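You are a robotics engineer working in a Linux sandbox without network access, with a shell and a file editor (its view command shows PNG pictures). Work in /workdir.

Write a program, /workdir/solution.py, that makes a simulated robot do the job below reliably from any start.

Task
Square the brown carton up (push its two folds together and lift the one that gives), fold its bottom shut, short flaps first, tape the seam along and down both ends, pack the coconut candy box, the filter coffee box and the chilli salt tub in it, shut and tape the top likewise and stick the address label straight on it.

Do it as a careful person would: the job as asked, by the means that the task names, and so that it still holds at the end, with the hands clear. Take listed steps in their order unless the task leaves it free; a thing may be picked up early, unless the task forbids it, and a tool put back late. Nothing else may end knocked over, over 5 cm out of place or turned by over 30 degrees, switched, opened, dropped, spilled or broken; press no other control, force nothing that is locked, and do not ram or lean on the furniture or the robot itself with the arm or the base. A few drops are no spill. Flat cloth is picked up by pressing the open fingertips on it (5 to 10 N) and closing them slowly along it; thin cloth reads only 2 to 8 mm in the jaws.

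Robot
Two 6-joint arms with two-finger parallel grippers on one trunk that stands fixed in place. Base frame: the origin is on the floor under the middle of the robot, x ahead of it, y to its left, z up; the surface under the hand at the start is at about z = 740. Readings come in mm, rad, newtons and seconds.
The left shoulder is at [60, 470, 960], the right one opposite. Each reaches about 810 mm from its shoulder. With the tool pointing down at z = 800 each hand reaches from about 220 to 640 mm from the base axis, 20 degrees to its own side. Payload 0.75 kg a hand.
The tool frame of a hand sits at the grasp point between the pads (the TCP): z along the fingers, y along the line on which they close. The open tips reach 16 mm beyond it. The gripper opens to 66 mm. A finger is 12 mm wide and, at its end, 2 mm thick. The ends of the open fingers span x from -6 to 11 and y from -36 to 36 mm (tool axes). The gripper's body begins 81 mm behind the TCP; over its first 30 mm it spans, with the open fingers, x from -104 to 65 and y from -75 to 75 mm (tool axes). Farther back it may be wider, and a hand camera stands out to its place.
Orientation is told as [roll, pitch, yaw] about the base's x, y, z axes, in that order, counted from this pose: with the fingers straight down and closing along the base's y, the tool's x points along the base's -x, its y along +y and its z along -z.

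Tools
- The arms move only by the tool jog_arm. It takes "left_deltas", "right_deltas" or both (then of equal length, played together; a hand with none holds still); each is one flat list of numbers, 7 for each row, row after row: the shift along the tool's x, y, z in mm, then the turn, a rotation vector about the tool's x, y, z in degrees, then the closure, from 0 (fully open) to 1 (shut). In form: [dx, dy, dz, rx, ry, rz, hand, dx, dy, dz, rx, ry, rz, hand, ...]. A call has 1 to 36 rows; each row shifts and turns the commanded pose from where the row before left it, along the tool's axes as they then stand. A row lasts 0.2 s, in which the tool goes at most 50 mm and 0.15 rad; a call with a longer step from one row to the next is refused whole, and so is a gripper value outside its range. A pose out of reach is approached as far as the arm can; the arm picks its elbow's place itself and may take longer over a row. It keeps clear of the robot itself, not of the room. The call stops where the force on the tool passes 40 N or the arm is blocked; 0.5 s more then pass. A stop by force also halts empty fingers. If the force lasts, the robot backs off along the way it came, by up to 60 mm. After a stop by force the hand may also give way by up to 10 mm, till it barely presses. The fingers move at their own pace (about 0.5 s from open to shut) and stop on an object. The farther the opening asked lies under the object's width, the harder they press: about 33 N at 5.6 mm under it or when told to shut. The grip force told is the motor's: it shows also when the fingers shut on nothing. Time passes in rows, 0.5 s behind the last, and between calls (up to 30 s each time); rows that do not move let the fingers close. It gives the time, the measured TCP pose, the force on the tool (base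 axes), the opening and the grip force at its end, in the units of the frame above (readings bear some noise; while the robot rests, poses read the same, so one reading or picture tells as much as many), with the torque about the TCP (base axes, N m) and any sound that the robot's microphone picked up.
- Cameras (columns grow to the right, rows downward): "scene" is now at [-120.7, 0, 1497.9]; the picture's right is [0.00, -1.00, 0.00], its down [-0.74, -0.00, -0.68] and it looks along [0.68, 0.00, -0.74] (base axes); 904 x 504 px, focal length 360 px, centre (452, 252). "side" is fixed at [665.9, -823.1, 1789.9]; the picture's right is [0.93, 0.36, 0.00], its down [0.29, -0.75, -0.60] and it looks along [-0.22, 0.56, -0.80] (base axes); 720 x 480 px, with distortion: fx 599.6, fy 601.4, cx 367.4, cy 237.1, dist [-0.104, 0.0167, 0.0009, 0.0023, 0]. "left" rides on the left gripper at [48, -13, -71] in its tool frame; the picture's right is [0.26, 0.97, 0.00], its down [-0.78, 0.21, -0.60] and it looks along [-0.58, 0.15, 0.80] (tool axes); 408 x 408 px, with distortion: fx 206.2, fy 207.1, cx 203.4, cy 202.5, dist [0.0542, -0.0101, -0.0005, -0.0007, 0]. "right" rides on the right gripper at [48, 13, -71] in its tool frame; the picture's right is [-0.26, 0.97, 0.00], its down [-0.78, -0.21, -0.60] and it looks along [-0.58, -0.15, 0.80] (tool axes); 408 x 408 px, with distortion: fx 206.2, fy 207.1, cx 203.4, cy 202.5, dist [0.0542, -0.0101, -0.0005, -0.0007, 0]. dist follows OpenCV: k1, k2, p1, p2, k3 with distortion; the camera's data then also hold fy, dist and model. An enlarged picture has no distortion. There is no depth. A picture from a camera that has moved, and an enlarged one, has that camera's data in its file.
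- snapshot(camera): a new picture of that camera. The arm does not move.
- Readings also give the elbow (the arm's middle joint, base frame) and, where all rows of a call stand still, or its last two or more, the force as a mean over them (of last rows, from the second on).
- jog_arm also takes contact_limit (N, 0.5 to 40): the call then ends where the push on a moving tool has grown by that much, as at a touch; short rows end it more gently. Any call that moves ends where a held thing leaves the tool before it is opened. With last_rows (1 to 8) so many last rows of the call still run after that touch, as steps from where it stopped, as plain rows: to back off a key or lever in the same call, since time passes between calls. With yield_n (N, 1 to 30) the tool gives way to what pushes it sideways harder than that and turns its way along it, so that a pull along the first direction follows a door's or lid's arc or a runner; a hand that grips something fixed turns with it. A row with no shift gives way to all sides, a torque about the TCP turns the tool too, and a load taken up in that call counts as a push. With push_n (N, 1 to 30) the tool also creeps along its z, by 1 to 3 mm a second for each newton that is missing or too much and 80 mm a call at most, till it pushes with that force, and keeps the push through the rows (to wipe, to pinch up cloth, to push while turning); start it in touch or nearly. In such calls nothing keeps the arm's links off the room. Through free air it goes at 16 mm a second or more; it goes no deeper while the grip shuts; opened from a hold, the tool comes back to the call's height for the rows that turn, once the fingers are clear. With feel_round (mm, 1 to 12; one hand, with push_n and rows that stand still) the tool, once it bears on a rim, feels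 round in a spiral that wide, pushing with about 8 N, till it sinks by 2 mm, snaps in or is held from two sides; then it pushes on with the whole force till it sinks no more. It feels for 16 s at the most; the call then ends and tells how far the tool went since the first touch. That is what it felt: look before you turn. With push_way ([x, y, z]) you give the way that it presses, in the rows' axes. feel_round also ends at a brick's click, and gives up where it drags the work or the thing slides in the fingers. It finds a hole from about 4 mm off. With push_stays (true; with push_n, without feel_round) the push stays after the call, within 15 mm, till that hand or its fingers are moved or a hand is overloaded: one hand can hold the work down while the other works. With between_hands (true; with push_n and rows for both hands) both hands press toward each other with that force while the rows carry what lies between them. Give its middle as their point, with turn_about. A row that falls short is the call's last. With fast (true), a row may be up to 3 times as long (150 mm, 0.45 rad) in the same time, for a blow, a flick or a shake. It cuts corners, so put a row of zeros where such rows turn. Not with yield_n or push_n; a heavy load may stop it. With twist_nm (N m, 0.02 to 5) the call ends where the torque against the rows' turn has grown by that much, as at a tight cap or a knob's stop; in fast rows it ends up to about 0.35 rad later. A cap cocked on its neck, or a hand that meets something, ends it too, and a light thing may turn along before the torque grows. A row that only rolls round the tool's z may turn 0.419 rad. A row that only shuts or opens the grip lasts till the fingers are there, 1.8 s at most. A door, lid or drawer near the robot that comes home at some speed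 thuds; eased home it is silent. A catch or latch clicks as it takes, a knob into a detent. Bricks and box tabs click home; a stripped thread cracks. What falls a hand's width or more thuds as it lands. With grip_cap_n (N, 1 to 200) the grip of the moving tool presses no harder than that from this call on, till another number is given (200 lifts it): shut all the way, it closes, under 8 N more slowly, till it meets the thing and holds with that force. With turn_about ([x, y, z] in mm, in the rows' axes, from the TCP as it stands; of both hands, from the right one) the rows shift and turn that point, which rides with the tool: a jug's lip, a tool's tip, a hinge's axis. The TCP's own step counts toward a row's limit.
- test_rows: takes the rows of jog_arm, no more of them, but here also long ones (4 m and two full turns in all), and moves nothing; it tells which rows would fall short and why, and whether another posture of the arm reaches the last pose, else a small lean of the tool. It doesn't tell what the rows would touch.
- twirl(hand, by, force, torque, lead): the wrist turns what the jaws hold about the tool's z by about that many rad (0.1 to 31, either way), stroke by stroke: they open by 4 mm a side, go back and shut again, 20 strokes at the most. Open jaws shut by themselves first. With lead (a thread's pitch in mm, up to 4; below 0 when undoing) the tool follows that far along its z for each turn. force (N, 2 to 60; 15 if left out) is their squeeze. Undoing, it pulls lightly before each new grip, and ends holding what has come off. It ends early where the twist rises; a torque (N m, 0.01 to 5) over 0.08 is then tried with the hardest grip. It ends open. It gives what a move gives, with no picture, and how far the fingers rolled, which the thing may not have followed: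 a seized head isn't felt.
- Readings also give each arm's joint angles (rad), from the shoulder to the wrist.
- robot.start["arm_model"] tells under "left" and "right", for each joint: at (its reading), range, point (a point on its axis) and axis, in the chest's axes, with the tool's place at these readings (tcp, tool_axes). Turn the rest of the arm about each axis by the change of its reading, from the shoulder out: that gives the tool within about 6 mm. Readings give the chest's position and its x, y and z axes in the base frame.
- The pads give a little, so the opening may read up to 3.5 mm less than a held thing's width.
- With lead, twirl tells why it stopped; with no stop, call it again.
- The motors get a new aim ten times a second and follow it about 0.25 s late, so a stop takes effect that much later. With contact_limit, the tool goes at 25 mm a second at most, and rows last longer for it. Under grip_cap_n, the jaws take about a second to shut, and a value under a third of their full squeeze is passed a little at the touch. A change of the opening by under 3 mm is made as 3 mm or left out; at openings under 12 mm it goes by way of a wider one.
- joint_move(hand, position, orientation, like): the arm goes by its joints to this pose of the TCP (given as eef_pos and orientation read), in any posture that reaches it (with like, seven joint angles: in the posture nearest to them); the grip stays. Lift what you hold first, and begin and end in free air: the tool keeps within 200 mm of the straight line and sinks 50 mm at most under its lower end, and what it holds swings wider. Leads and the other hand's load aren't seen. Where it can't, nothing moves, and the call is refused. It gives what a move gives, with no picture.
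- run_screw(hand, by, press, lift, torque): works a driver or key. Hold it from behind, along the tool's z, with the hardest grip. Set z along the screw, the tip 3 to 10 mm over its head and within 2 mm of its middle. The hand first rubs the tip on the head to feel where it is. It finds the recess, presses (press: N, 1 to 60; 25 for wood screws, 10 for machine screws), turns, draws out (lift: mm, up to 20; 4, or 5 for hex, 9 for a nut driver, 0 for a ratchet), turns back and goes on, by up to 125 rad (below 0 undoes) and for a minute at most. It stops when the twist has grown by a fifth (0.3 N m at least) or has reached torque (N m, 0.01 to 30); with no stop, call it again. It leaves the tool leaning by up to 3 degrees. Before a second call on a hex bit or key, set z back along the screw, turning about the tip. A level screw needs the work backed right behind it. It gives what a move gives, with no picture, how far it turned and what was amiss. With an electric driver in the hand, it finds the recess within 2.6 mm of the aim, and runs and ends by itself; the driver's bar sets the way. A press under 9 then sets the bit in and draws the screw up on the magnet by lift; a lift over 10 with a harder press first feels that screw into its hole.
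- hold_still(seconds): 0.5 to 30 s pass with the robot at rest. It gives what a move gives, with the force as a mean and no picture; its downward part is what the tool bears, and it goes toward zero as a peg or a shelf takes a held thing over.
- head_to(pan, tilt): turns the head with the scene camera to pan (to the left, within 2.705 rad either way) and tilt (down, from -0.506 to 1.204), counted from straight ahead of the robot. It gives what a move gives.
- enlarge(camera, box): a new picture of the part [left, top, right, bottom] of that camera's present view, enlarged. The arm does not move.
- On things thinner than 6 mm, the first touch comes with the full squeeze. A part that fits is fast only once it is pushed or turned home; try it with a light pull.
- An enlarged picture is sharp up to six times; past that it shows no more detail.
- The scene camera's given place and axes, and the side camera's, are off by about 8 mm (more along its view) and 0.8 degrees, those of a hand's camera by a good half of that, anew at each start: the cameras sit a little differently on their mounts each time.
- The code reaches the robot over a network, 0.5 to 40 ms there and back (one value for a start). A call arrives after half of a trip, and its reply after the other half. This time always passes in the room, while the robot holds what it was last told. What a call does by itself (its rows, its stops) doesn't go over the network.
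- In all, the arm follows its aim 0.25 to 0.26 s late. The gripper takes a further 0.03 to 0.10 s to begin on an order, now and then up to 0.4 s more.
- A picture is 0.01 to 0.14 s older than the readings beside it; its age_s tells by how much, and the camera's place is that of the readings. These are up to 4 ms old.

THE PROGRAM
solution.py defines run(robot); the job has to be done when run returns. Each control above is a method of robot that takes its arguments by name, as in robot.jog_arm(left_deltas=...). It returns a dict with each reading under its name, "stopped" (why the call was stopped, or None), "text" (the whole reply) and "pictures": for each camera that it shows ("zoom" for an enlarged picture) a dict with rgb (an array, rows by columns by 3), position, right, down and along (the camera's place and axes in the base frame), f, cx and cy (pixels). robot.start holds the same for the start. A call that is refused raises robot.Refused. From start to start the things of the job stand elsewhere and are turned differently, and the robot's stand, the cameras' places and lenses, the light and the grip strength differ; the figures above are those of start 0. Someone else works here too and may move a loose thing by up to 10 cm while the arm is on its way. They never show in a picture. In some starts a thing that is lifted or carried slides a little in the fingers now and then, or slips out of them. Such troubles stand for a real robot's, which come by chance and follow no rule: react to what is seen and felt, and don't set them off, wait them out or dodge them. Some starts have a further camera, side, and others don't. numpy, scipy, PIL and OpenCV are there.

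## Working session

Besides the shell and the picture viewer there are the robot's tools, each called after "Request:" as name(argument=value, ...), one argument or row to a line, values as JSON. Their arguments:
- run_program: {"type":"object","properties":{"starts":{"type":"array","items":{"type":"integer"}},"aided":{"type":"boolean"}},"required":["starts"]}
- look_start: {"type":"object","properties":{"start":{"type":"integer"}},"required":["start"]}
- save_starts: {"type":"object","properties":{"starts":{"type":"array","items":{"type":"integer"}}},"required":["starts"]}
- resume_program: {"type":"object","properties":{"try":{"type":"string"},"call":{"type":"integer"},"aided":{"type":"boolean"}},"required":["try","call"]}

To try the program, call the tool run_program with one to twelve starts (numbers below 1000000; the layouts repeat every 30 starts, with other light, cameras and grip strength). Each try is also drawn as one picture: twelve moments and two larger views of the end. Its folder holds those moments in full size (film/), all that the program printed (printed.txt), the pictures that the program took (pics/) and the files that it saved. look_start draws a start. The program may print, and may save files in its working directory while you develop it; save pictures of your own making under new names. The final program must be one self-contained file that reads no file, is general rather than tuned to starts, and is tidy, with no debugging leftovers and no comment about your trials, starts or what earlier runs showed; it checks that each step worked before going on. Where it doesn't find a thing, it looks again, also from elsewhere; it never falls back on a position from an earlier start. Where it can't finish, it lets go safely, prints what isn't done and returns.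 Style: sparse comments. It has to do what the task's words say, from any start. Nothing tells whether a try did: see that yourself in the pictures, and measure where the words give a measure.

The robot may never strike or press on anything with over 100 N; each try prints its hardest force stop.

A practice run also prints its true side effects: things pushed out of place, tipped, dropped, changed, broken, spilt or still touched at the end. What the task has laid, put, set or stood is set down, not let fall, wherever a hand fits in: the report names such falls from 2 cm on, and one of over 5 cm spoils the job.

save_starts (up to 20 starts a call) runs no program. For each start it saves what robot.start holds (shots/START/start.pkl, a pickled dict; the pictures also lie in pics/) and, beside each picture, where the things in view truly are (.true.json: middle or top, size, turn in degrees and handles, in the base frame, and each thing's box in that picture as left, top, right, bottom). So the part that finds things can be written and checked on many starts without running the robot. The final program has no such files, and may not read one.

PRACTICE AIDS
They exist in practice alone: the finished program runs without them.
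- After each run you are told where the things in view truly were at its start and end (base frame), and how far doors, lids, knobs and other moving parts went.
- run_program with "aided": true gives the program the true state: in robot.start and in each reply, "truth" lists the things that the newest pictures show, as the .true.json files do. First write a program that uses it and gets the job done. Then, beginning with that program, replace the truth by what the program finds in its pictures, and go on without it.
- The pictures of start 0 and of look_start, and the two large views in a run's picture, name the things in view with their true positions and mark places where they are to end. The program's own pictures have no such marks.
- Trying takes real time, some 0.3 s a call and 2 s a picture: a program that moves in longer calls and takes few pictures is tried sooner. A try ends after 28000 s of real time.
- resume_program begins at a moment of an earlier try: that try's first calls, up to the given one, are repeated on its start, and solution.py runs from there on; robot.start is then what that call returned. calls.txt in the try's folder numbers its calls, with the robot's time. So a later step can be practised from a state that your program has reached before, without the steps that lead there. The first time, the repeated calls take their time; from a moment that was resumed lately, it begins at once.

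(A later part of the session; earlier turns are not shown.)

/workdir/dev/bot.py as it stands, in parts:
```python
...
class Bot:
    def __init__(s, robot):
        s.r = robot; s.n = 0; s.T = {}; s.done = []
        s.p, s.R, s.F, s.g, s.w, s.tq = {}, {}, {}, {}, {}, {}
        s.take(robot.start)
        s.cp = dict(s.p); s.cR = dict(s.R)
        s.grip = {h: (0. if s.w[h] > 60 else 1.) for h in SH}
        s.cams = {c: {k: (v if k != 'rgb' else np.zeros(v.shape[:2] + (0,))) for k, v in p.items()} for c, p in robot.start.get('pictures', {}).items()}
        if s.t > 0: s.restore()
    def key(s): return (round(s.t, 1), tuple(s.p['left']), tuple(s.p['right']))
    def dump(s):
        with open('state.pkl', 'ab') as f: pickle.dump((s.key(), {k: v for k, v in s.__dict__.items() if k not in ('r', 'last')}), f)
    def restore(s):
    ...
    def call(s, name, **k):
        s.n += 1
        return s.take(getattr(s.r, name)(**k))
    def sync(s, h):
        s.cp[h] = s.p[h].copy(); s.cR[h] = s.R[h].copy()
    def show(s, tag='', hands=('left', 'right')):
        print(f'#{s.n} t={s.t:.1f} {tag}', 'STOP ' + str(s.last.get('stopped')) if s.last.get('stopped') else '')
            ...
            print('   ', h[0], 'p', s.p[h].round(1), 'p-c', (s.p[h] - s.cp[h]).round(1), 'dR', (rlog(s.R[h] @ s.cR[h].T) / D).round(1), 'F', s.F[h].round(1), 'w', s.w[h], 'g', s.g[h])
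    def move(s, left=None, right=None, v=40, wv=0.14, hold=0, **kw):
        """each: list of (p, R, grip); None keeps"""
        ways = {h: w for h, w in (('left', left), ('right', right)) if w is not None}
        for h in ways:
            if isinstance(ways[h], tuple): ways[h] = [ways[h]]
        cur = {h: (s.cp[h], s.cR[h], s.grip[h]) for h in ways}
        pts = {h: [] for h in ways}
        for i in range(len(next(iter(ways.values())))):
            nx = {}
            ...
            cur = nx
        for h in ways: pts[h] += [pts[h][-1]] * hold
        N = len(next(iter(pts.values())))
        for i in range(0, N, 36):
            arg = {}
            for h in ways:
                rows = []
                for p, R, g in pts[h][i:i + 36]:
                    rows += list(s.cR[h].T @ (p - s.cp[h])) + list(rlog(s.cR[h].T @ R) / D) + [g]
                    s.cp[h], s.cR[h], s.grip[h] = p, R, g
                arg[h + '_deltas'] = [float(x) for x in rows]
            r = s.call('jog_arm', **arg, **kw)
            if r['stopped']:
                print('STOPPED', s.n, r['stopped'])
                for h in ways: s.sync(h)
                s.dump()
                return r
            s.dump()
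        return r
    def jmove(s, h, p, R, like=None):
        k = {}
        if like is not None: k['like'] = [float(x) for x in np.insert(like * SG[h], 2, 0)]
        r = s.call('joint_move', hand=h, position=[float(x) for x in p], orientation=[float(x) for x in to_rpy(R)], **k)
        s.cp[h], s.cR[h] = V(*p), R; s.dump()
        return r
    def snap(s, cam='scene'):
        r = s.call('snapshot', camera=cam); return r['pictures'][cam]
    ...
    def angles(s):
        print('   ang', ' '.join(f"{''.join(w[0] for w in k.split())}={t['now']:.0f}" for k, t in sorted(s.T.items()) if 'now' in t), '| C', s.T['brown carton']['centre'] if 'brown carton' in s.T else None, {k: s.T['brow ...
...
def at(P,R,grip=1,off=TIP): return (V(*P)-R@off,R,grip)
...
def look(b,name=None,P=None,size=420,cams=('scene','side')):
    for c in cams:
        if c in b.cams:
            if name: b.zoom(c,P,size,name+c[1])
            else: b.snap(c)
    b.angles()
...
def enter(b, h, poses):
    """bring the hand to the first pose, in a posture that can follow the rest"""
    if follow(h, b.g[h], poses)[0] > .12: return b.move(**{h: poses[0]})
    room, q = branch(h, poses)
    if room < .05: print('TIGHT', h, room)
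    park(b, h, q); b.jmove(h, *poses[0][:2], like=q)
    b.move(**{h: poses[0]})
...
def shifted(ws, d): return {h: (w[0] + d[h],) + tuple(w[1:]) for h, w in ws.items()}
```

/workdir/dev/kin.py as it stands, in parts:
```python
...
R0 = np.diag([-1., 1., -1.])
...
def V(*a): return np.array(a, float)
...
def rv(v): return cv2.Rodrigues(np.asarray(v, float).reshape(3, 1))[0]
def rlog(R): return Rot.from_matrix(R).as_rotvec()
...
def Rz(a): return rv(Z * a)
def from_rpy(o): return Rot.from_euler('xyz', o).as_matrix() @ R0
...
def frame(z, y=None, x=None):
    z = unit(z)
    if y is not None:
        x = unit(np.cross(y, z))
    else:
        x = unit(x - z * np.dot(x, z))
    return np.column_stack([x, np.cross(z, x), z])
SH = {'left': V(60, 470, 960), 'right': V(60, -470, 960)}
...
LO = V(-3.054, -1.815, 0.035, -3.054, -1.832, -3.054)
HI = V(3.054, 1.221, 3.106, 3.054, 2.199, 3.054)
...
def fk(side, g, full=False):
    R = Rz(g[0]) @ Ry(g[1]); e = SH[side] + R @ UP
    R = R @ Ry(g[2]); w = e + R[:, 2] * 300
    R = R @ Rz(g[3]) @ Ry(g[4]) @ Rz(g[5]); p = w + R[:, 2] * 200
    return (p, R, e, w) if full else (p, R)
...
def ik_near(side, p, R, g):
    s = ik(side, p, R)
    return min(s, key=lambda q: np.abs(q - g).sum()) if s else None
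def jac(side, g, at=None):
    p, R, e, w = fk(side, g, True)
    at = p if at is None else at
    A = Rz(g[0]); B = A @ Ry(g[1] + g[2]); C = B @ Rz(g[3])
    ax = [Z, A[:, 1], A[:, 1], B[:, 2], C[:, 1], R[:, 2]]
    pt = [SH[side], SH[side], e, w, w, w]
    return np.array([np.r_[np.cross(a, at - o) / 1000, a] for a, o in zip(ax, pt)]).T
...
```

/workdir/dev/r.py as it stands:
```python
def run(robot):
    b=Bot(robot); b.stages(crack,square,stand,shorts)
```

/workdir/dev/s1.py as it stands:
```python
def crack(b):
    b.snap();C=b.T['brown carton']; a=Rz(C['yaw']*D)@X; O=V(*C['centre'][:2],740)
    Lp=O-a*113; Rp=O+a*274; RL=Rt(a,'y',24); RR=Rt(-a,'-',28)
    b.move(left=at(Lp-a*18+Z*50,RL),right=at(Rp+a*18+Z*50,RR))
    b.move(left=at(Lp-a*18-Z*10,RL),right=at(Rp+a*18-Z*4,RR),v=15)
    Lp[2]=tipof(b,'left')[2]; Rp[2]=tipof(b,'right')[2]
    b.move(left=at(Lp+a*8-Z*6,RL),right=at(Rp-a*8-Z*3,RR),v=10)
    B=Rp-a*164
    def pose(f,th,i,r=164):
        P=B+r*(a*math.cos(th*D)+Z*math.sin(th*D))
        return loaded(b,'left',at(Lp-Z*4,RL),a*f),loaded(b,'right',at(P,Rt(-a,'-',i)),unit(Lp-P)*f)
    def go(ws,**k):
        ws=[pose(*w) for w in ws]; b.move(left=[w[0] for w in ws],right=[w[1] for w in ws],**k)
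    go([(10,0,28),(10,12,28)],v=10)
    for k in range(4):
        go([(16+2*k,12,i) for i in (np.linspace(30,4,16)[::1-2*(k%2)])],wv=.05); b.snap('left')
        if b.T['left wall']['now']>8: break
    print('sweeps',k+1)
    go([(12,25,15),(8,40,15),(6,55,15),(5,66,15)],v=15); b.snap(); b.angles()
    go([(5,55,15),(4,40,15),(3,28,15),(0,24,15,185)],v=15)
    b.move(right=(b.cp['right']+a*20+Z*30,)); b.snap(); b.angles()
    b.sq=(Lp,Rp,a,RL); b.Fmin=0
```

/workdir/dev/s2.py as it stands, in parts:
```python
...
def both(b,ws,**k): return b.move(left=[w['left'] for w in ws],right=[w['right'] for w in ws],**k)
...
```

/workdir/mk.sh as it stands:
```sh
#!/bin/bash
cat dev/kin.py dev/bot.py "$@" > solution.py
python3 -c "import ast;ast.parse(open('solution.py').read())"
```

Request:
run_program(
  starts=[16,4,13],
)

```text
start 16: the program ran to its end; ended at 88 s after 70 calls; force stops 0; side effects: none; picture: runs/033_start16/film.png
truly, at the start (base frame, mm): brown carton middle [450.0, -120.0, 742.0], turned -90.0 degrees; coconut candy box middle [414.0, 209.0, 757.0], turned 0.0 degrees; brown carton inside top [405.0, -120.0, 823.0], turned -90.0 degrees; filter coffee box middle [431.0, 281.0, 760.0], turned 179.0 degrees; chilli salt tub middle [314.0, 302.0, 763.0], turned 32.0 degrees; address label middle [555.0, 160.0, 815.0], turned -90.0 degrees; brown carton left bottom flap middle [363.0, -90.0, 748.0], turned to 0.0 degrees (shut 90.0, open 0.0); brown carton front bottom flap middle [359.0, -120.0, 742.0], turned to 0.0 degrees (shut 90.0, open 0.0); brown carton left wall middle [450.0, -90.0, 748.0], turned to 2.0 degrees (shut 90.0, open 0.0); brown carton back bottom flap middle [359.0, -280.0, 751.0], turned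 to 0.0 degrees (shut 90.0, open 0.0); brown carton left top flap middle [537.0, -90.0, 748.0], turned to 0.0 degrees (shut 90.0, open 0.0); brown carton back wall middle [450.0, -280.0, 751.0], turned to 178.0 degrees (shut 90.0, open 0.0); brown carton right bottom flap middle [363.0, -310.0, 745.0], turned to -0.0 degrees (shut 90.0, open 0.0); brown carton front top flap middle [541.0, -120.0, 742.0], turned to 0.0 degrees (shut 90.0, open 0.0); label feeder middle [581.0, 160.0, 777.0], turned -90.0 degrees; brown carton right wall middle [450.0, -310.0, 745.0], turned to 2.0 degrees (shut 90.0, open 0.0)
truly, at the end (base frame, mm): brown carton middle [450.0, -120.0, 742.0], turned -90.0 degrees; coconut candy box middle [414.0, 209.0, 757.0], turned 0.0 degrees; brown carton inside top [405.0, -120.0, 823.0], turned -90.0 degrees; filter coffee box middle [431.0, 281.0, 760.0], turned 179.0 degrees; chilli salt tub middle [314.0, 302.0, 763.0], turned 32.0 degrees; address label middle [555.0, 160.0, 815.0], turned -90.0 degrees; red tape gun middle [469.0, -536.0, 769.0], turned 10.0 degrees; brown carton right wall middle [450.0, -310.0, 745.0], turned to 2.0 degrees (shut 90.0, open 0.0); brown carton back wall middle [450.0, -280.0, 751.0], turned to 178.0 degrees (shut 90.0, open 0.0); brown carton right top flap middle [538.0, -310.0, 745.0], turned to -0.0 degrees (shut 90.0, open 0.0); brown carton back top flap middle [541.0, -280.0, 751.0], turned to 0.0 degrees (shut 90.0, open 0.0); brown carton right bottom flap middle [363.0, -310.0, 745.0], turned to -0.0 degrees (shut 90.0, open 0.0); brown carton back bottom flap middle [359.0, -280.0, 751.0], turned to 0.0 degrees (shut 90.0, open 0.0); label feeder middle [581.0, 160.0, 777.0], turned -90.0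 degrees
truly, parts that move: brown carton left bottom flap turns from 90 (shut) to 0 (open) degrees: 0 at the start, 0 to 0 on the way, 0 at the end; brown carton front bottom flap turns from 90 (shut) to 0 (open) degrees: 0 at the start, 0 to 0 on the way, 0 at the end; brown carton left wall turns from 90 (shut) to 0 (open) degrees: 2 at the start, 2 to 2 on the way, 2 at the end; brown carton back bottom flap turns from 90 (shut) to 0 (open) degrees: 0 at the start, 0 to 0 on the way, 0 at the end; brown carton left top flap turns from 90 (shut) to 0 (open) degrees: 0 at the start, 0 to 0 on the way, 0 at the end; brown carton back wall turns from 90 (shut) to 0 (open) degrees: 178 at the start, 178 to 178 on the way, 178 at the end; brown carton right bottom flap turns from 90 (shut) to 0 (open) degrees: -0 at the start, -0 to -0 on the way, -0 at the end; brown carton front top flap turns from 90 (shut) to 0 (open) degrees: 0 at the start, 0 to 0 on the way, 0 at the end

start 4: the program ran to its end; ended at 85 s after 70 calls; force stops 0; side effects: none; picture: runs/033_start4/film.png
truly, at the start (base frame, mm): brown carton middle [392.0, -100.0, 742.0], turned -73.0 degrees; coconut candy box middle [481.0, 194.0, 757.0], turned 91.0 degrees; brown carton inside top [349.0, -113.0, 823.0], turned -73.0 degrees; filter coffee box middle [352.0, 166.0, 760.0], turned -31.0 degrees; chilli salt tub middle [423.0, 313.0, 763.0], turned -132.0 degrees; address label middle [592.0, 202.0, 815.0], turned -71.0 degrees; brown carton left wall middle [383.0, -71.0, 748.0], turned to 2.0 degrees (shut 90.0, open 0.0); brown carton left bottom flap middle [299.0, -97.0, 748.0], turned to 0.0 degrees (shut 90.0, open 0.0); brown carton front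 bottom flap middle [305.0, -127.0, 742.0], turned to 0.0 degrees (shut 90.0, open 0.0); brown carton left top flap middle [467.0, -46.0, 748.0], turned to 0.0 degrees (shut 90.0, open 0.0); brown carton front top flap middle [479.0, -73.0, 742.0], turned to 0.0 degrees (shut 90.0, open 0.0); brown carton back wall middle [439.0, -253.0, 751.0], turned to 178.0 degrees (shut 90.0, open 0.0); brown carton back bottom flap middle [351.0, -280.0, 751.0], turned to 0.0 degrees (shut 90.0, open 0.0); label feeder middle [617.0, 211.0, 777.0], turned -71.0 degrees; brown carton back top flap middle [526.0, -226.0, 751.0], turned to 0.0 degrees (shut 90.0, open 0.0)
truly, at the end (base frame, mm): brown carton middle [392.0, -100.0, 742.0], turned -73.0 degrees; coconut candy box middle [481.0, 194.0, 757.0], turned 91.0 degrees; brown carton inside top [349.0, -113.0, 823.0], turned -73.0 degrees; filter coffee box middle [352.0, 166.0, 760.0], turned -31.0 degrees; chilli salt tub middle [423.0, 313.0, 763.0], turned -132.0 degrees; address label middle [592.0, 202.0, 815.0], turned -71.0 degrees; brown carton back bottom flap middle [351.0, -280.0, 751.0], turned to 0.0 degrees (shut 90.0, open 0.0); brown carton back wall middle [439.0, -253.0, 751.0], turned to 178.0 degrees (shut 90.0, open 0.0); brown carton front bottom flap middle [305.0, -127.0, 742.0], turned to 0.0 degrees (shut 90.0, open 0.0); brown carton left bottom flap middle [299.0, -97.0, 748.0], turned to 0.0 degrees (shut 90.0, open 0.0); brown carton back top flap middle [526.0, -226.0, 751.0], turned to 0.0 degrees (shut 90.0, open 0.0); brown carton left wall middle [383.0, -71.0, 748.0], turned to 2.0 degrees (shut 90.0, open 0.0)
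truly, parts that move: brown carton left wall turns from 90 (shut) to 0 (open) degrees: 2 at the start, 2 to 2 on the way, 2 at the end; brown carton left bottom flap turns from 90 (shut) to 0 (open) degrees: 0 at the start, 0 to 0 on the way, 0 at the end; brown carton front bottom flap turns from 90 (shut) to 0 (open) degrees: 0 at the start, 0 to 0 on the way, 0 at the end; brown carton left top flap turns from 90 (shut) to 0 (open) degrees: 0 at the start, 0 to 0 on the way, 0 at the end; brown carton front top flap turns from 90 (shut) to 0 (open) degrees: 0 at the start, 0 to 0 on the way, 0 at the end; brown carton back wall turns from 90 (shut) to 0 (open) degrees: 178 at the start, 178 to 178 on the way, 178 at the end; brown carton back bottom flap turns from 90 (shut) to 0 (open) degrees: 0 at the start, 0 to 0 on the way, 0 at the end; brown carton back top flap turns from 90 (shut) to 0 (open) degrees: 0 at the start, 0 to 0 on the way, 0 at the end

start 13: the program ran to its end; ended at 84 s after 70 calls; force stops 0; side effects: none; picture: runs/033_start13/film.png
truly, at the start (base frame, mm): brown carton middle [317.0, -172.0, 742.0], turned -91.0 degrees; coconut candy box middle [488.0, 19.0, 757.0], turned -22.0 degrees; brown carton inside top [273.0, -171.0, 823.0], turned -91.0 degrees; filter coffee box middle [253.0, 222.0, 760.0], turned 152.0 degrees; chilli salt tub middle [305.0, 68.0, 763.0], turned 34.0 degrees; address label middle [471.0, 181.0, 815.0], turned -80.0 degrees; brown carton left top flap middle [405.0, -143.0, 748.0], turned to 0.0 degrees (shut 90.0, open 0.0); brown carton front top flap middle [409.0, -174.0, 742.0], turned to 0.0 degrees (shut 90.0, open 0.0); brown carton left wall middle [318.0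, -142.0, 748.0], turned to 2.0 degrees (shut 90.0, open 0.0); brown carton back top flap middle [406.0, -334.0, 751.0], turned to 0.0 degrees (shut 90.0, open 0.0); brown carton left bottom flap middle [231.0, -140.0, 748.0], turned to 0.0 degrees (shut 90.0, open 0.0); brown carton back wall middle [314.0, -332.0, 751.0], turned to 178.0 degrees (shut 90.0, open 0.0); brown carton front bottom flap middle [226.0, -170.0, 742.0], turned to 0.0 degrees (shut 90.0, open 0.0); brown carton right top flap middle [401.0, -364.0, 745.0], turned to -0.0 degrees (shut 90.0, open 0.0); brown carton right wall middle [314.0, -362.0, 745.0], turned to 2.0 degrees (shut 90.0, open 0.0); label feeder middle [496.0, 185.0, 777.0], turned -80.0 degrees
truly, at the end (base frame, mm): brown carton middle [317.0, -172.0, 742.0], turned -91.0 degrees; coconut candy box middle [488.0, 19.0, 757.0], turned -22.0 degrees; brown carton inside top [273.0, -171.0, 823.0], turned -91.0 degrees; filter coffee box middle [253.0, 222.0, 760.0], turned 152.0 degrees; chilli salt tub middle [305.0, 68.0, 763.0], turned 34.0 degrees; address label middle [471.0, 181.0, 815.0], turned -80.0 degrees; label feeder middle [496.0, 185.0, 777.0], turned -80.0 degrees; brown carton back top flap middle [406.0, -334.0, 751.0], turned to 0.0 degrees (shut 90.0, open 0.0); leaflet middle [712.0, -263.0, 873.0], turned -90.0 degrees; brown carton front top flap middle [409.0, -174.0, 742.0], turned to 0.0 degrees (shut 90.0, open 0.0); brown carton right top flap middle [401.0, -364.0, 745.0], turned to -0.0 degrees (shut 90.0, open 0.0); brown carton left top flap middle [405.0, -143.0, 748.0], turned to 0.0 degrees (shut 90.0, open 0.0); brown carton back wall middle [314.0, -332.0, 751.0], turned to 178.0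 degrees (shut 90.0, open 0.0)
truly, parts that move: brown carton left top flap turns from 90 (shut) to 0 (open) degrees: 0 at the start, 0 to 0 on the way, 0 at the end; brown carton front top flap turns from 90 (shut) to 0 (open) degrees: 0 at the start, 0 to 0 on the way, 0 at the end; brown carton left wall turns from 90 (shut) to 0 (open) degrees: 2 at the start, 2 to 2 on the way, 2 at the end; brown carton back top flap turns from 90 (shut) to 0 (open) degrees: 0 at the start, 0 to 0 on the way, 0 at the end; brown carton left bottom flap turns from 90 (shut) to 0 (open) degrees: 0 at the start, 0 to 0 on the way, 0 at the end; brown carton back wall turns from 90 (shut) to 0 (open) degrees: 178 at the start, 178 to 178 on the way, 178 at the end; brown carton front bottom flap turns from 90 (shut) to 0 (open) degrees: 0 at the start, 0 to 0 on the way, 0 at the end; brown carton right top flap turns from 90 (shut) to 0 (open) degrees: -0 at the start, -0 to -0 on the way, -0 at the end
```

```bash
cd /workdir; cat > fitlag.py <<'EOF'
import sys,pickle,glob
exec(open('dev/kin.py').read())
from scipy.optimize import least_squares
def load(fn):
    f=open(fn,'rb'); out={h:[] for h in SH}
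    while True:
        try:k,d=pickle.load(f)
        except EOFError:break
        for h in SH:
            q=ik_near(h,d['cp'][h],d['cR'][h],d['g'][h]); qm=ik_near(h,d['p'][h],d['R'][h],d['g'][h])
            out[h].append((q,qm-q,d['F'][h]))
    return out
def G(q):
    p,R,e,w=fk('left',q,True); o=SH['left']; u=Rz(q[0])@X
    Jw=jac('left',q,w); Jt=jac('left',q,w+R[:,2]*100)
    a=-(e-o)@u/1000
    return np.array([[0,a,0,0,0,0],Jw[2]*V(0,1,1,0,0,0),Jt[2]]).T
if __name__=='__main__':
  for j in range(6):
    for fn in sorted(glob.glob('runs/033*/state.pkl')):
      o=load(fn)
      for h in SH:
        r=o[h]; A=[];y=[]
        for i in range(1,len(r)):
            dq=r[i][0]-r[i-1][0]
            if abs(dq[j])<.06: continue
            g=G(r[i][0])[j]; t=(g@V(.6,.5,1) if j==1 else g@V(0,.3,1) if j==2 else g[2])
            A.append([np.sign(dq[j]),t,np.sign(dq[j])*abs(t),1]); y.append(r[i][1][j])
        A=np.array(A);y=np.array(y); c=np.linalg.lstsq(A,y,rcond=None)[0]
        print(j,fn[9:16],h[0],len(y),(c*1000).round(1),'sd %.1f -> %.1f'%(y.std()*1e3,(y-A@c).std()*1e3))
EOF
python3 fitlag.py
```

```text
0 start13 l 17 [-4.8  0.   0.   8.7] sd 9.3 -> 8.0
0 start13 r 17 [-4.8  0.   0.  -0.9] sd 6.4 -> 4.2
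0 start16 l 18 [-5.4  0.   0.   1.4] sd 6.8 -> 4.1
0 start16 r 15 [-2.1  0.   0.  -2.4] sd 3.1 -> 2.3
0 start4/ l 17 [-6.4  0.   0.  -1. ] sd 6.6 -> 2.6
0 start4/ r 16 [-4.9  0.   0.  -6.5] sd 9.1 -> 7.7
1 start13 l 16 [  3.5 -33.4 -24.4 -16. ] sd 8.3 -> 3.9
1 start13 r 13 [-20.3 -27.5  12.4 -18.1] sd 10.9 -> 4.8
1 start16 l 23 [ -3.5 -18.3  -9.3 -13.1] sd 7.3 -> 2.9
1 start16 r 15 [  1.8 -33.1 -18.9 -20.8] sd 11.0 -> 2.5
1 start4/ l 18 [-11.6   7.6   5.9   2.4] sd 8.9 -> 2.8
1 start4/ r 13 [ -0.4 -40.5 -15.7 -28.2] sd 10.3 -> 4.0
2 start13 l 26 [-68.3  53.8 134.8  35.4] sd 11.4 -> 4.0
2 start13 r 22 [-17.9 -52.   23.  -15.7] sd 13.1 -> 6.8
2 start16 l 29 [ -0.7 -45.7 -23.  -13. ] sd 10.8 -> 3.6
2 start16 r 26 [-10.2 -74.1   6.6 -23.6] sd 10.6 -> 5.1
2 start4/ l 27 [-10.5 -51.3   7.4 -15.4] sd 10.5 -> 3.5
2 start4/ r 25 [  -6.1 -133.    -6.7  -44.3] sd 12.3 -> 7.9
3 start13 l 38 [ -9.1 -31.  154.6 -19.8] sd 10.1 -> 7.9
3 start13 r 25 [ -3.8  54.2 -31.3   2.5] sd 6.1 -> 3.7
3 start16 l 33 [ -1.6  48.3 -86.3 -10.7] sd 8.3 -> 7.0
3 start16 r 28 [ -8.2 -90.3  26.1   5.2] sd 7.8 -> 3.7
3 start4/ l 38 [ -13.3 -132.6  151.7    3.2] sd 7.2 -> 5.5
3 start4/ r 29 [-3.9 52.5  4.7 15.6] sd 5.3 -> 4.1
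4 start13 l 27 [ -0.7  65.  -62.3   0.3] sd 6.4 -> 5.4
4 start13 r 23 [   2.1   37.8 -147.1    0.9] sd 4.8 -> 3.5
4 start16 l 30 [ -3.8 -10.1  23.    0.5] sd 5.7 -> 4.8
4 start16 r 25 [ -2.7 -10.2  -4.3  -2.9] sd 4.2 -> 3.0
4 start4/ l 27 [ -5.1 -25.3  42.4  -0. ] sd 5.2 -> 4.0
4 start4/ r 23 [  -4.7 -151.5  141.2    2.1] sd 6.4 -> 4.7
5 start13 l 41 [-9.5  0.   0.  14.2] sd 13.5 -> 9.7
5 start13 r 41 [-5.7  0.   0.  -2.4] sd 7.2 -> 4.5
5 start16 l 43 [-7.7  0.   0.   3.5] sd 10.2 -> 6.8
5 start16 r 39 [-6.1  0.  -0.   0. ] sd 7.3 -> 4.0
5 start4/ l 37 [-6.3  0.  -0.   0.2] sd 7.4 -> 3.9
5 start4/ r 35 [-4.7  0.  -0.  -8.2] sd 6.9 -> 5.1
```

```bash
cd /workdir; cat > fitlag2.py <<'EOF'
exec(open('fitlag.py').read().split("if __name__")[0])
data=[]
for fn in sorted(glob.glob('runs/033*/state.pkl')):
    st=int(fn.split('start')[1].split('/')[0]); s0=pickle.load(open(f'shots/{st}/start.pkl','rb'))
    f=open(fn,'rb'); L=[]
    while True:
        try:L.append(pickle.load(f)[1])
        except EOFError:break
    for h in SH:
        p0,R_0=V(*s0[h+'_eef_pos']),from_rpy(s0[h+'_orientation']); rows=[]; s=np.zeros(6); qp=None
        for d in L:
            q=ik_near(h,d['cp'][h],d['cR'][h],d['g'][h]); qm=ik_near(h,d['p'][h],d['R'][h],d['g'][h])
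            if qp is not None: s=np.clip(s+(q-qp)/.01,-1,1)
            qp=q; J=jac(h,q); Ji=np.linalg.inv(J); r=(d['cp'][h]-p0)/1000
            M=Ji@np.block([[np.eye(3),-np.array([[0,-r[2],r[1]],[r[2],0,-r[0]],[-r[1],r[0],0]])],[np.zeros((3,3)),np.eye(3)]])
            rows.append((qm-q,s.copy(),-G(q),M,J))
        data.append((st,h,rows[1:]))
N=len(data); A=[];y=[];Js=[]
for k,(st,h,rows) in enumerate(data):
    for l,s,g,M,J in rows:
        a=np.zeros((6,6*N+6+3+3)); a[:,6*k:6*k+6]=M; o=6*N
        t1=g[1]@V(.6,.5,1); t2=g[2]@V(0,.3,1)
        a[:,o:o+6]=-np.diag(s); a[1,o+6]=t1; a[2,o+7]=t2; a[3,o+8]=g[3,2]; a[4,o+9]=g[4,2]; a[1,o+10]=-s[1]*abs(t1); a[2,o+11]=-s[2]*abs(t2)
        A.append(a); y.append(l); Js.append(J)
A=np.concatenate(A);y=np.concatenate(y); c=np.linalg.lstsq(A,y,rcond=None)[0]
print((c[:6*N].reshape(N,6)*1e3).round(1)); print((c[6*N:]*1e3).round(1)); r=(y-A@c).reshape(-1,6); print('res',r.std(0)*1e3,'raw',y.reshape(-1,6).std(0)*1e3)
e=np.einsum('nij,nj->ni',np.array(Js),r); print('cart',e.std(0)*1e3); print(np.array([e[69*k:69*k+69,2].mean() for k in range(N)])*1e3)
EOF
python3 fitlag2.py
```

```text
[[ -0.1  -0.9   8.8 -17.8 -14.1  -1.4]
 [  1.2   1.2   7.8  15.6 -16.4  -0.7]
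 [  0.2  -1.3   9.  -17.5 -13.4  -0.1]
 [  1.2   0.8   8.8  19.6 -14.9  -1.6]
 [  1.6  -1.5   7.4 -14.1 -15.8   0.9]
 [  0.7   1.4  10.7  20.5 -14.2   0.8]]
[ 4.7  0.8  8.3  3.7  2.3  6.1 21.4 28.6 83.7 39.3 14.3  0.1]
res [2.89 3.72 4.55 3.6  3.5  4.22] raw [ 8.29 10.7  10.77 14.47  5.28 10.11]
cart [0.96 0.99 1.27 3.   4.24 3.35]
[ 0.19  0.02 -0.18  0.    0.06  0.  ]
```

```bash
cd /workdir
cat >> dev/kin.py <<'EOF'
def lag(side, q, s):
    """how far the soft joints stay behind their aim; s: the way each last moved"""
    p, R, e, w = fk(side, q, True)
    Jw, Jt = -jac(side, q, w)[2], -jac(side, q, w + R[:, 2] * 100)[2]
    t1 = .6 * (e - SH[side]) @ Rz(q[0])[:, 0] / 1000 + .5 * Jw[1] + Jt[1]
    t2 = .3 * Jw[2] + Jt[2]
    return (V(0, 21.4 * t1, 28.6 * t2, 83.7 * Jt[3], 39.3 * Jt[4], 0) - s * V(4.7, .8 + 14.3 * abs(t1), 8.3, 3.7, 2.3, 6.1)) / 1000
EOF
python3 - <<'EOF'
s=open('dev/bot.py').read()
s=s.replace("""        if s.t > 0: s.restore()
""","""        s.raw = {h: (s.p[h] + Z * 9, R0.copy()) for h in SH}; s.way = {h: np.zeros(6) for h in SH}; s.q = dict(s.g)
        if s.t > 0:
            s.raw = None; s.restore()
            if s.raw is None: s.raw = {h: (s.cp[h], s.cR[h]) for h in SH}
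""")
s=s.replace("""        s.cp[h] = s.p[h].copy(); s.cR[h] = s.R[h].copy()
""","""        s.cp[h] = s.p[h].copy(); s.cR[h] = s.R[h].copy(); s.raw[h] = (s.cp[h], s.cR[h]); s.q[h] = s.g[h].copy()
    def aim(s, h, p, R):
        q = ik_near(h, p, R, s.q[h])
        if q is None: print('UNREACHABLE', h, p.round()); return p, R
        if ((q < LO) | (q > HI)).any() or np.abs(q - s.q[h]).max() > 1: print('LIMIT', h, q, s.q[h])
        s.way[h] = np.clip(s.way[h] + (q - s.q[h]) / .01, -1, 1); s.q[h] = q
        return fk(h, q - lag(h, q, s.way[h]))
""")
s=s.replace("""                    rows += list(s.cR[h].T @ (p - s.cp[h])) + list(rlog(s.cR[h].T @ R) / D) + [g]
                    s.cp[h], s.cR[h], s.grip[h] = p, R, g
""","""                    s.cp[h], s.cR[h], s.grip[h] = p, R, g
                    p, R = s.aim(h, p, R); p0, R_0 = s.raw[h]
                    d, w = R_0.T @ (p - p0), rlog(R_0.T @ R)
                    d, w = d / max(1, np.linalg.norm(d) / 49.5), w / max(1, np.linalg.norm(w) / .148)
                    rows += list(d) + list(w / D) + [g]
                    s.raw[h] = (p0 + R_0 @ d, R_0 @ rv(w))
""")
s=s.replace("v=40, wv=0.14","v=34, wv=0.12")
s=s.replace("s.cp[h], s.cR[h] = V(*p), R; s.dump()","s.cp[h], s.cR[h] = V(*p), R; s.raw[h] = (V(*p), R); s.way[h] = np.clip((s.g[h] - s.q[h]) / .01, -1, 1); s.q[h] = ik_near(h, V(*p), R, s.g[h]); s.dump()")
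open('dev/bot.py','w').write(s)
EOF
cat > dev/s3.py <<'EOF'
def box(b):
    T=b.T; C=T['brown carton']; yaw=(C['yaw']+90)*D
    P=(V(*T['left wall']['centre'])+V(*T['right wall']['centre']))/2
    return P,Rz(yaw)
def lags(b): return ' '.join(f"{h[0]} {(b.p[h]-b.cp[h]).round()} F {b.F[h].round()}" for h in SH)
def shorts(b):
    b.snap(); P,Rc=box(b); P=P+Z*47
    def way(ang,r,inc):
        out={}
        for h,s in (('left',1),('right',-1)):
            o=Rc@Y*s; e=Z*math.cos(ang*D)-o*math.sin(ang*D); nrm=o*math.cos(ang*D)+Z*math.sin(ang*D)
            out[h]=at(P+o*110+e*r+nrm*3,frame(-o*math.cos(inc*D)-Z*math.sin(inc*D),x=-Z),.06)
        return out
    W=lambda a: way(a,62 if a<50 else 50,20+max(0,a-20)*.25)
    w0=[way(-40,80,20),way(-15,65,20)]; ws=[W(a) for a in (0,20,40,60,80,98)]
    for h in SH: enter(b,h,[w[h] for w in w0+ws])
    both(b,w0[1:]); print(lags(b))
    for a in (0,8,16,25,40,60,80,95):
        both(b,[W(a)],v=12); b.snap(); print(a,lags(b),end=''); b.angles()
        if a>20 and b.T['left bottom flap']['now']<5: return
    for T in (.5,5,30):
        both(b,ws[3:],v=12); b.snap(); b.angles(); b.call('hold_still',seconds=T)
        both(b,ws[::-1][:5],v=20); b.snap(); print('held',T,end=''); b.angles()
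EOF
./mk.sh dev/s1.py dev/s2.py dev/s3.py dev/r.py
```

```text
(no output)
```

Request:
resume_program(
  try="runs/031_start16",
  call=57,
  aided=true,
)

```text
start 16: the program ran to its end; ended at 147 s after 36 calls; force stops 0; side effects: none; picture: runs/034_start16/film.png
truly, at the start (base frame, mm): brown carton middle [450.0, -120.0, 742.0], turned -90.0 degrees; coconut candy box middle [414.0, 209.0, 757.0], turned 0.0 degrees; brown carton inside top [405.0, -120.0, 823.0], turned -90.0 degrees; filter coffee box middle [431.0, 281.0, 760.0], turned 179.0 degrees; chilli salt tub middle [314.0, 302.0, 763.0], turned 32.0 degrees; address label middle [555.0, 160.0, 815.0], turned -90.0 degrees; brown carton left bottom flap middle [363.0, -90.0, 748.0], turned to 0.0 degrees (shut 90.0, open 0.0); brown carton front bottom flap middle [359.0, -120.0, 742.0], turned to 0.0 degrees (shut 90.0, open 0.0); brown carton left wall middle [450.0, -90.0, 748.0], turned to 2.0 degrees (shut 90.0, open 0.0); brown carton back bottom flap middle [359.0, -280.0, 751.0], turned to 0.0 degrees (shut 90.0, open 0.0); brown carton left top flap middle [537.0, -90.0, 748.0], turned to 0.0 degrees (shut 90.0, open 0.0); brown carton back wall middle [450.0, -280.0, 751.0], turned to 178.0 degrees (shut 90.0, open 0.0); brown carton right bottom flap middle [363.0, -310.0, 745.0], turned to -0.0 degrees (shut 90.0, open 0.0); brown carton front top flap middle [541.0, -120.0, 742.0], turned to 0.0 degrees (shut 90.0, open 0.0); label feeder middle [581.0, 160.0, 777.0], turned -90.0 degrees; brown carton right wall middle [450.0, -310.0, 745.0], turned to 2.0 degrees (shut 90.0, open 0.0)
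truly, at the end (base frame, mm): brown carton middle [275.0, -139.0, 871.0], turned -96.0 degrees; coconut candy box middle [414.0, 209.0, 757.0], turned 0.0 degrees; brown carton inside top [356.0, -148.0, 916.0], turned -96.0 degrees; filter coffee box middle [431.0, 281.0, 760.0], turned 179.0 degrees; chilli salt tub middle [314.0, 302.0, 763.0], turned 32.0 degrees; address label middle [555.0, 160.0, 815.0], turned -90.0 degrees; brown carton left bottom flap middle [365.0, -66.0, 943.0], turned to 52.2 degrees (shut 90.0, open 0.0); brown carton right bottom flap middle [348.0, -218.0, 932.0], turned to 69.7 degrees (shut 90.0, open 0.0); brown carton right wall middle [345.0, -256.0, 871.0], turned to 91.6 degrees (shut 90.0, open 0.0); brown carton left wall middle [368.0, -34.0, 871.0], turned to 91.6 degrees (shut 90.0, open 0.0); brown carton front bottom flap middle [274.0, -139.0, 963.0], turned to -1.5 degrees (shut 90.0, open 0.0); brown carton back bottom flap middle [439.0, -151.0, 963.0], turned to -0.6 degrees (shut 90.0, open 0.0); brown carton back wall middle [438.0, -151.0, 871.0], turned to 88.4 degrees (shut 90.0, open 0.0); brown carton right top flap middle [345.0, -256.0, 784.0], turned to -0.0 degrees (shut 90.0, open 0.0); brown carton left top flap middle [368.0, -34.0, 784.0], turned to -0.0 degrees (shut 90.0, open 0.0); brown carton front top flap middle [275.0, -139.0, 780.0], turned to 0.9 degrees (shut 90.0, open 0.0)
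truly, parts that move: brown carton left bottom flap turns from 90 (shut) to 0 (open) degrees: 0 at the start, 0 to 88.6 on the way, 52.2 at the end; brown carton front bottom flap turns from 90 (shut) to 0 (open) degrees: 0 at the start, -1.6 to 0.9 on the way, -1.5 at the end; brown carton left wall turns from 90 (shut) to 0 (open) degrees: 2 at the start, 2 to 94.7 on the way, 91.6 at the end; brown carton back bottom flap turns from 90 (shut) to 0 (open) degrees: 0 at the start, -0.6 to 0 on the way, -0.6 at the end; brown carton left top flap turns from 90 (shut) to 0 (open) degrees: 0 at the start, 0 to 0 on the way, -0 at the end; brown carton back wall turns from 90 (shut) to 0 (open) degrees: 178 at the start, 85.3 to 178 on the way, 88.4 at the end; brown carton right bottom flap turns from 90 (shut) to 0 (open) degrees: -0 at the start, -0 to 115.7 on the way, 69.7 at the end; brown carton front top flap turns from 90 (shut) to 0 (open) degrees: 0 at the start, 0 to 2.2 on the way, 0.9 at the end
quare', 'stand']
l [ 0.  0. -1.] F [-7.  7. -0.] r [-0. -0. -0.] F [ 6. -2. -2.]
0 l [ 2.  1. -1.] F [-7. 10. -0.] r [-0. -1. -1.] F [ 2. -2. -3.]   ang bbf=-0 btf=-0 bw=88 fbf=1 ftf=1 lbf=2 ltf=0 lw=92 rbf=2 rtf=-0 rw=92 | C [268.0, -149.0, 871.0] {'yaw': -94.0, 'tilt': 90}
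8 l [ 4.  3. -2.] F [-8. 10. -0.] r [ 1. -4. -1.] F [-2. -4. -2.]   ang bbf=-0 btf=-0 bw=88 fbf=1 ftf=1 lbf=8 ltf=0 lw=92 rbf=6 rtf=-0 rw=92 | C [269.0, -147.0, 872.0] {'yaw': -95.0, 'tilt': 90}
16 l [ 7.  5. -2.] F [-7. 12. -0.] r [ 1. -5.  0.] F [-4. -5.  2.]   ang bbf=-0 btf=-0 bw=87 fbf=1 ftf=1 lbf=14 ltf=0 lw=93 rbf=12 rtf=-0 rw=93 | C [271.0, -146.0, 871.0] {'yaw': -95.0, 'tilt': 90}
25 l [10.  6.  0.] F [-6. 12.  3.] r [ 3. -6.  0.] F [-7. -7.  2.]   ang bbf=-0 btf=-0 bw=86 fbf=1 ftf=1 lbf=24 ltf=0 lw=94 rbf=17 rtf=-0 rw=94 | C [271.0, -142.0, 871.0] {'yaw': -96.0, 'tilt': 90}
40 l [12.  7.  1.] F [-6. 12.  2.] r [ 4. -5.  3.] F [-6. -6.  2.]   ang bbf=-0 btf=-0 bw=86 fbf=0 ftf=1 lbf=37 ltf=0 lw=94 rbf=35 rtf=-0 rw=94 | C [271.0, -141.0, 871.0] {'yaw': -96.0, 'tilt': 90}
60 l [9. 2. 8.] F [-6. 10.  3.] r [3. 2. 8.] F [-5. -2.  9.]   ang bbf=-1 btf=-0 bw=87 fbf=-2 ftf=1 lbf=52 ltf=0 lw=93 rbf=62 rtf=-0 rw=93 | C [271.0, -141.0, 871.0] {'yaw': -96.0, 'tilt': 90}
80 l [7. 1. 8.] F [-6.  9.  4.] r [2. 1. 5.] F [-5. -3.  5.]   ang bbf=-1 btf=-0 bw=88 fbf=-2 ftf=2 lbf=69 ltf=0 lw=92 rbf=93 rtf=-0 rw=92 | C [270.0, -140.0, 871.0] {'yaw': -95.0, 'tilt': 90}
95 l [ 4. -0.  6.] F [-6.  8.  3.] r [1. 3. 4.] F [-7. -1.  4.]   ang bbf=-1 btf=-0 bw=88 fbf=-2 ftf=2 lbf=84 ltf=0 lw=92 rbf=111 rtf=-0 rw=92 | C [270.0, -140.0, 871.0] {'yaw': -95.0, 'tilt': 90}
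   ang bbf=-1 btf=-0 bw=88 fbf=-2 ftf=1 lbf=87 ltf=0 lw=92 rbf=114 rtf=-0 rw=92 | C [272.0, -140.0, 871.0] {'yaw': -96.0, 'tilt': 90}
held 0.5   ang bbf=-1 btf=-0 bw=88 fbf=-2 ftf=1 lbf=46 ltf=0 lw=92 rbf=62 rtf=-0 rw=92 | C [273.0, -141.0, 871.0] {'yaw': -96.0, 'tilt': 90}
   ang bbf=-1 btf=-0 bw=88 fbf=-2 ftf=1 lbf=87 ltf=0 lw=92 rbf=114 rtf=-0 rw=92 | C [274.0, -140.0, 871.0] {'yaw': -96.0, 'tilt': 90}
held 5   ang bbf=-1 btf=-0 bw=88 fbf=-2 ftf=1 lbf=51 ltf=0 lw=92 rbf=68 rtf=-0 rw=92 | C [274.0, -140.0, 871.0] {'yaw': -96.0, 'tilt': 90}
   ang bbf=-1 btf=-0 bw=88 fbf=-2 ftf=1 lbf=88 ltf=-0 lw=92 rbf=116 rtf=-0 rw=92 | C [275.0, -139.0, 871.0] {'yaw': -96.0, 'tilt': 90}
held 30   ang bbf=-1 btf=-0 bw=88 fbf=-2 ftf=1 lbf=52 ltf=-0 lw=92 rbf=70 rtf=-0 rw=92 | C [275.0, -139.0, 871.0] {'yaw': -96.0, 'tilt': 90}
MARK shorts call 93 t 147.3
```

```bash
cd /workdir
cat >> dev/s3.py <<'EOF'
def aimed(az,inc,x=-Z): return frame(V(math.cos(az*D)*math.cos(inc*D),math.sin(az*D)*math.cos(inc*D),-math.sin(inc*D)),x=x)
def longs(b):
    P,Rc=box(b); P=P+Z*51
    def way(ang,r,inc):
        out={}
        for h,s in (('left',-1),('right',1)):
            o=Rc@X*s; e=Z*math.cos(ang*D)-o*math.sin(ang*D); nrm=o*math.cos(ang*D)+Z*math.sin(ang*D)
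            out[h]=at(P+o*80+e*r+nrm*3-Rc@Y*s*10,Rc@aimed(-35 if s<0 else 145,inc),1)
        return out
    W=lambda a: way(a,62 if a<50 else 55,25+max(0,a-20)*.2)
    w0=[way(-45,90,25),way(-20,65,25)]; ws=[W(a) for a in (0,20,40,60,80,95)]
    b.move(left=(b.cp['left']+Y*70+Z*60,),right=(b.cp['right']-Y*70+Z*60,))
    for h in SH: enter(b,h,[shifted(w0[0],{h:Z*60 for h in SH})[h]]+[w[h] for w in w0+ws])
    both(b,w0); print(lags(b))
    for a in (0,10,20,30,45,60,75,90,100,110):
        both(b,[W(a)],v=12); b.snap(); print(a,lags(b),end=''); b.angles()
    look(b,'l1',P); b.call('hold_still',seconds=5)
    both(b,ws[::-1][:5],v=20); look(b,'l2',P)
EOF
sed -i 's/shorts)/shorts,longs)/' dev/r.py; ./mk.sh dev/s1.py dev/s2.py dev/s3.py dev/r.py
```

```text
(no output)
```

Request:
resume_program(
  try="runs/034_start16",
  call=93,
  aided=true,
)

```text
start 16: the program crashed; ended at 158 s after 7 calls; force stops 0; side effects: none; picture: runs/035_start16/film.png
truly, at the start (base frame, mm): brown carton middle [450.0, -120.0, 742.0], turned -90.0 degrees; coconut candy box middle [414.0, 209.0, 757.0], turned 0.0 degrees; brown carton inside top [405.0, -120.0, 823.0], turned -90.0 degrees; filter coffee box middle [431.0, 281.0, 760.0], turned 179.0 degrees; chilli salt tub middle [314.0, 302.0, 763.0], turned 32.0 degrees; address label middle [555.0, 160.0, 815.0], turned -90.0 degrees; brown carton left bottom flap middle [363.0, -90.0, 748.0], turned to 0.0 degrees (shut 90.0, open 0.0); brown carton front bottom flap middle [359.0, -120.0, 742.0], turned to 0.0 degrees (shut 90.0, open 0.0); brown carton left wall middle [450.0, -90.0, 748.0], turned to 2.0 degrees (shut 90.0, open 0.0); brown carton back bottom flap middle [359.0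, -280.0, 751.0], turned to 0.0 degrees (shut 90.0, open 0.0); brown carton left top flap middle [537.0, -90.0, 748.0], turned to 0.0 degrees (shut 90.0, open 0.0); brown carton back wall middle [450.0, -280.0, 751.0], turned to 178.0 degrees (shut 90.0, open 0.0); brown carton right bottom flap middle [363.0, -310.0, 745.0], turned to -0.0 degrees (shut 90.0, open 0.0); brown carton front top flap middle [541.0, -120.0, 742.0], turned to 0.0 degrees (shut 90.0, open 0.0); label feeder middle [581.0, 160.0, 777.0], turned -90.0 degrees; brown carton right wall middle [450.0, -310.0, 745.0], turned to 2.0 degrees (shut 90.0, open 0.0)
truly, at the end (base frame, mm): brown carton middle [275.0, -139.0, 871.0], turned -96.0 degrees; coconut candy box middle [414.0, 209.0, 757.0], turned 0.0 degrees; brown carton inside top [356.0, -148.0, 916.0], turned -96.0 degrees; filter coffee box middle [431.0, 281.0, 760.0], turned 179.0 degrees; chilli salt tub middle [314.0, 302.0, 763.0], turned 32.0 degrees; address label middle [555.0, 160.0, 815.0], turned -90.0 degrees; brown carton front bottom flap middle [274.0, -139.0, 963.0], turned to -1.5 degrees (shut 90.0, open 0.0); brown carton left bottom flap middle [365.0, -66.0, 943.0], turned to 52.2 degrees (shut 90.0, open 0.0); brown carton right bottom flap middle [348.0, -218.0, 932.0], turned to 69.7 degrees (shut 90.0, open 0.0); brown carton back bottom flap middle [439.0, -151.0, 963.0], turned to -0.6 degrees (shut 90.0, open 0.0); brown carton left wall middle [368.0, -34.0, 871.0], turned to 91.6 degrees (shut 90.0, open 0.0); brown carton right wall middle [345.0, -256.0, 871.0], turned to 91.6 degrees (shut 90.0, open 0.0); brown carton front top flap middle [275.0, -139.0, 780.0], turned to 0.9 degrees (shut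 90.0, open 0.0); brown carton back wall middle [438.0, -151.0, 871.0], turned to 88.4 degrees (shut 90.0, open 0.0); brown carton left top flap middle [368.0, -34.0, 784.0], turned to -0.0 degrees (shut 90.0, open 0.0); brown carton right top flap middle [345.0, -256.0, 784.0], turned to -0.0 degrees (shut 90.0, open 0.0)
truly, parts that move: brown carton left bottom flap turns from 90 (shut) to 0 (open) degrees: 0 at the start, 0 to 88.6 on the way, 52.2 at the end; brown carton front bottom flap turns from 90 (shut) to 0 (open) degrees: 0 at the start, -1.6 to 0.9 on the way, -1.5 at the end; brown carton left wall turns from 90 (shut) to 0 (open) degrees: 2 at the start, 2 to 94.7 on the way, 91.6 at the end; brown carton back bottom flap turns from 90 (shut) to 0 (open) degrees: 0 at the start, -0.6 to 0 on the way, -0.6 at the end; brown carton left top flap turns from 90 (shut) to 0 (open) degrees: 0 at the start, 0 to 0 on the way, -0 at the end; brown carton back wall turns from 90 (shut) to 0 (open) degrees: 178 at the start, 85.3 to 178 on the way, 88.4 at the end; brown carton right bottom flap turns from 90 (shut) to 0 (open) degrees: -0 at the start, -0 to 115.7 on the way, 69.7 at the end; brown carton front top flap turns from 90 (shut) to 0 (open) degrees: 0 at the start, 0 to 2.2 on the way, 0.9 at the end
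restored ../034_start16/state.pkl 93 ['crack', 'square', 'stand', 'shorts']
TIGHT right -9
Traceback (most recent call last):
  File "solution.py", line 408, in run
    b=Bot(robot); b.stages(crack,square,stand,shorts,longs)
                  ~~~~~~~~^^^^^^^^^^^^^^^^^^^^^^^^^^^^^^^^^
  File "solution.py", line 121, in stages
    f(s); s.done.append(f.__name__); s.call('hold_still', seconds=.5); s.dump()
    ~^^^
  File "solution.py", line 401, in longs
    for h in SH: enter(b,h,[shifted(w0[0],{h:Z*60 for h in SH})[h]]+[w[h] for w in w0+ws])
                 ~~~~~^^^^^^^^^^^^^^^^^^^^^^^^^^^^^^^^^^^^^^^^^^^^^^^^^^^^^^^^^^^^^^^^^^^^
  File "solution.py", line 280, in enter
    park(b, h, q); b.jmove(h, *poses[0][:2], like=q)
                   ~~~~~~~^^^^^^^^^^^^^^^^^^^^^^^^^^
  File "solution.py", line 192, in jmove
    r = s.call('joint_move', hand=h, position=[float(x) for x in p], orientation=[float(x) for x in to_rpy(R)], **k)
  File "solution.py", line 136, in call
    return s.take(getattr(s.r, name)(**k))
                  ~~~~~~~~~~~~~~~~~~^^^^^
Refused: it found no way there; nothing moved
```

```bash
cd /workdir; sed -i 's/-35 if s<0 else 145/-50 if s<0 else 120/' dev/s3.py; ./mk.sh dev/s1.py dev/s2.py dev/s3.py dev/r.py
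```

```text
(no output)
```

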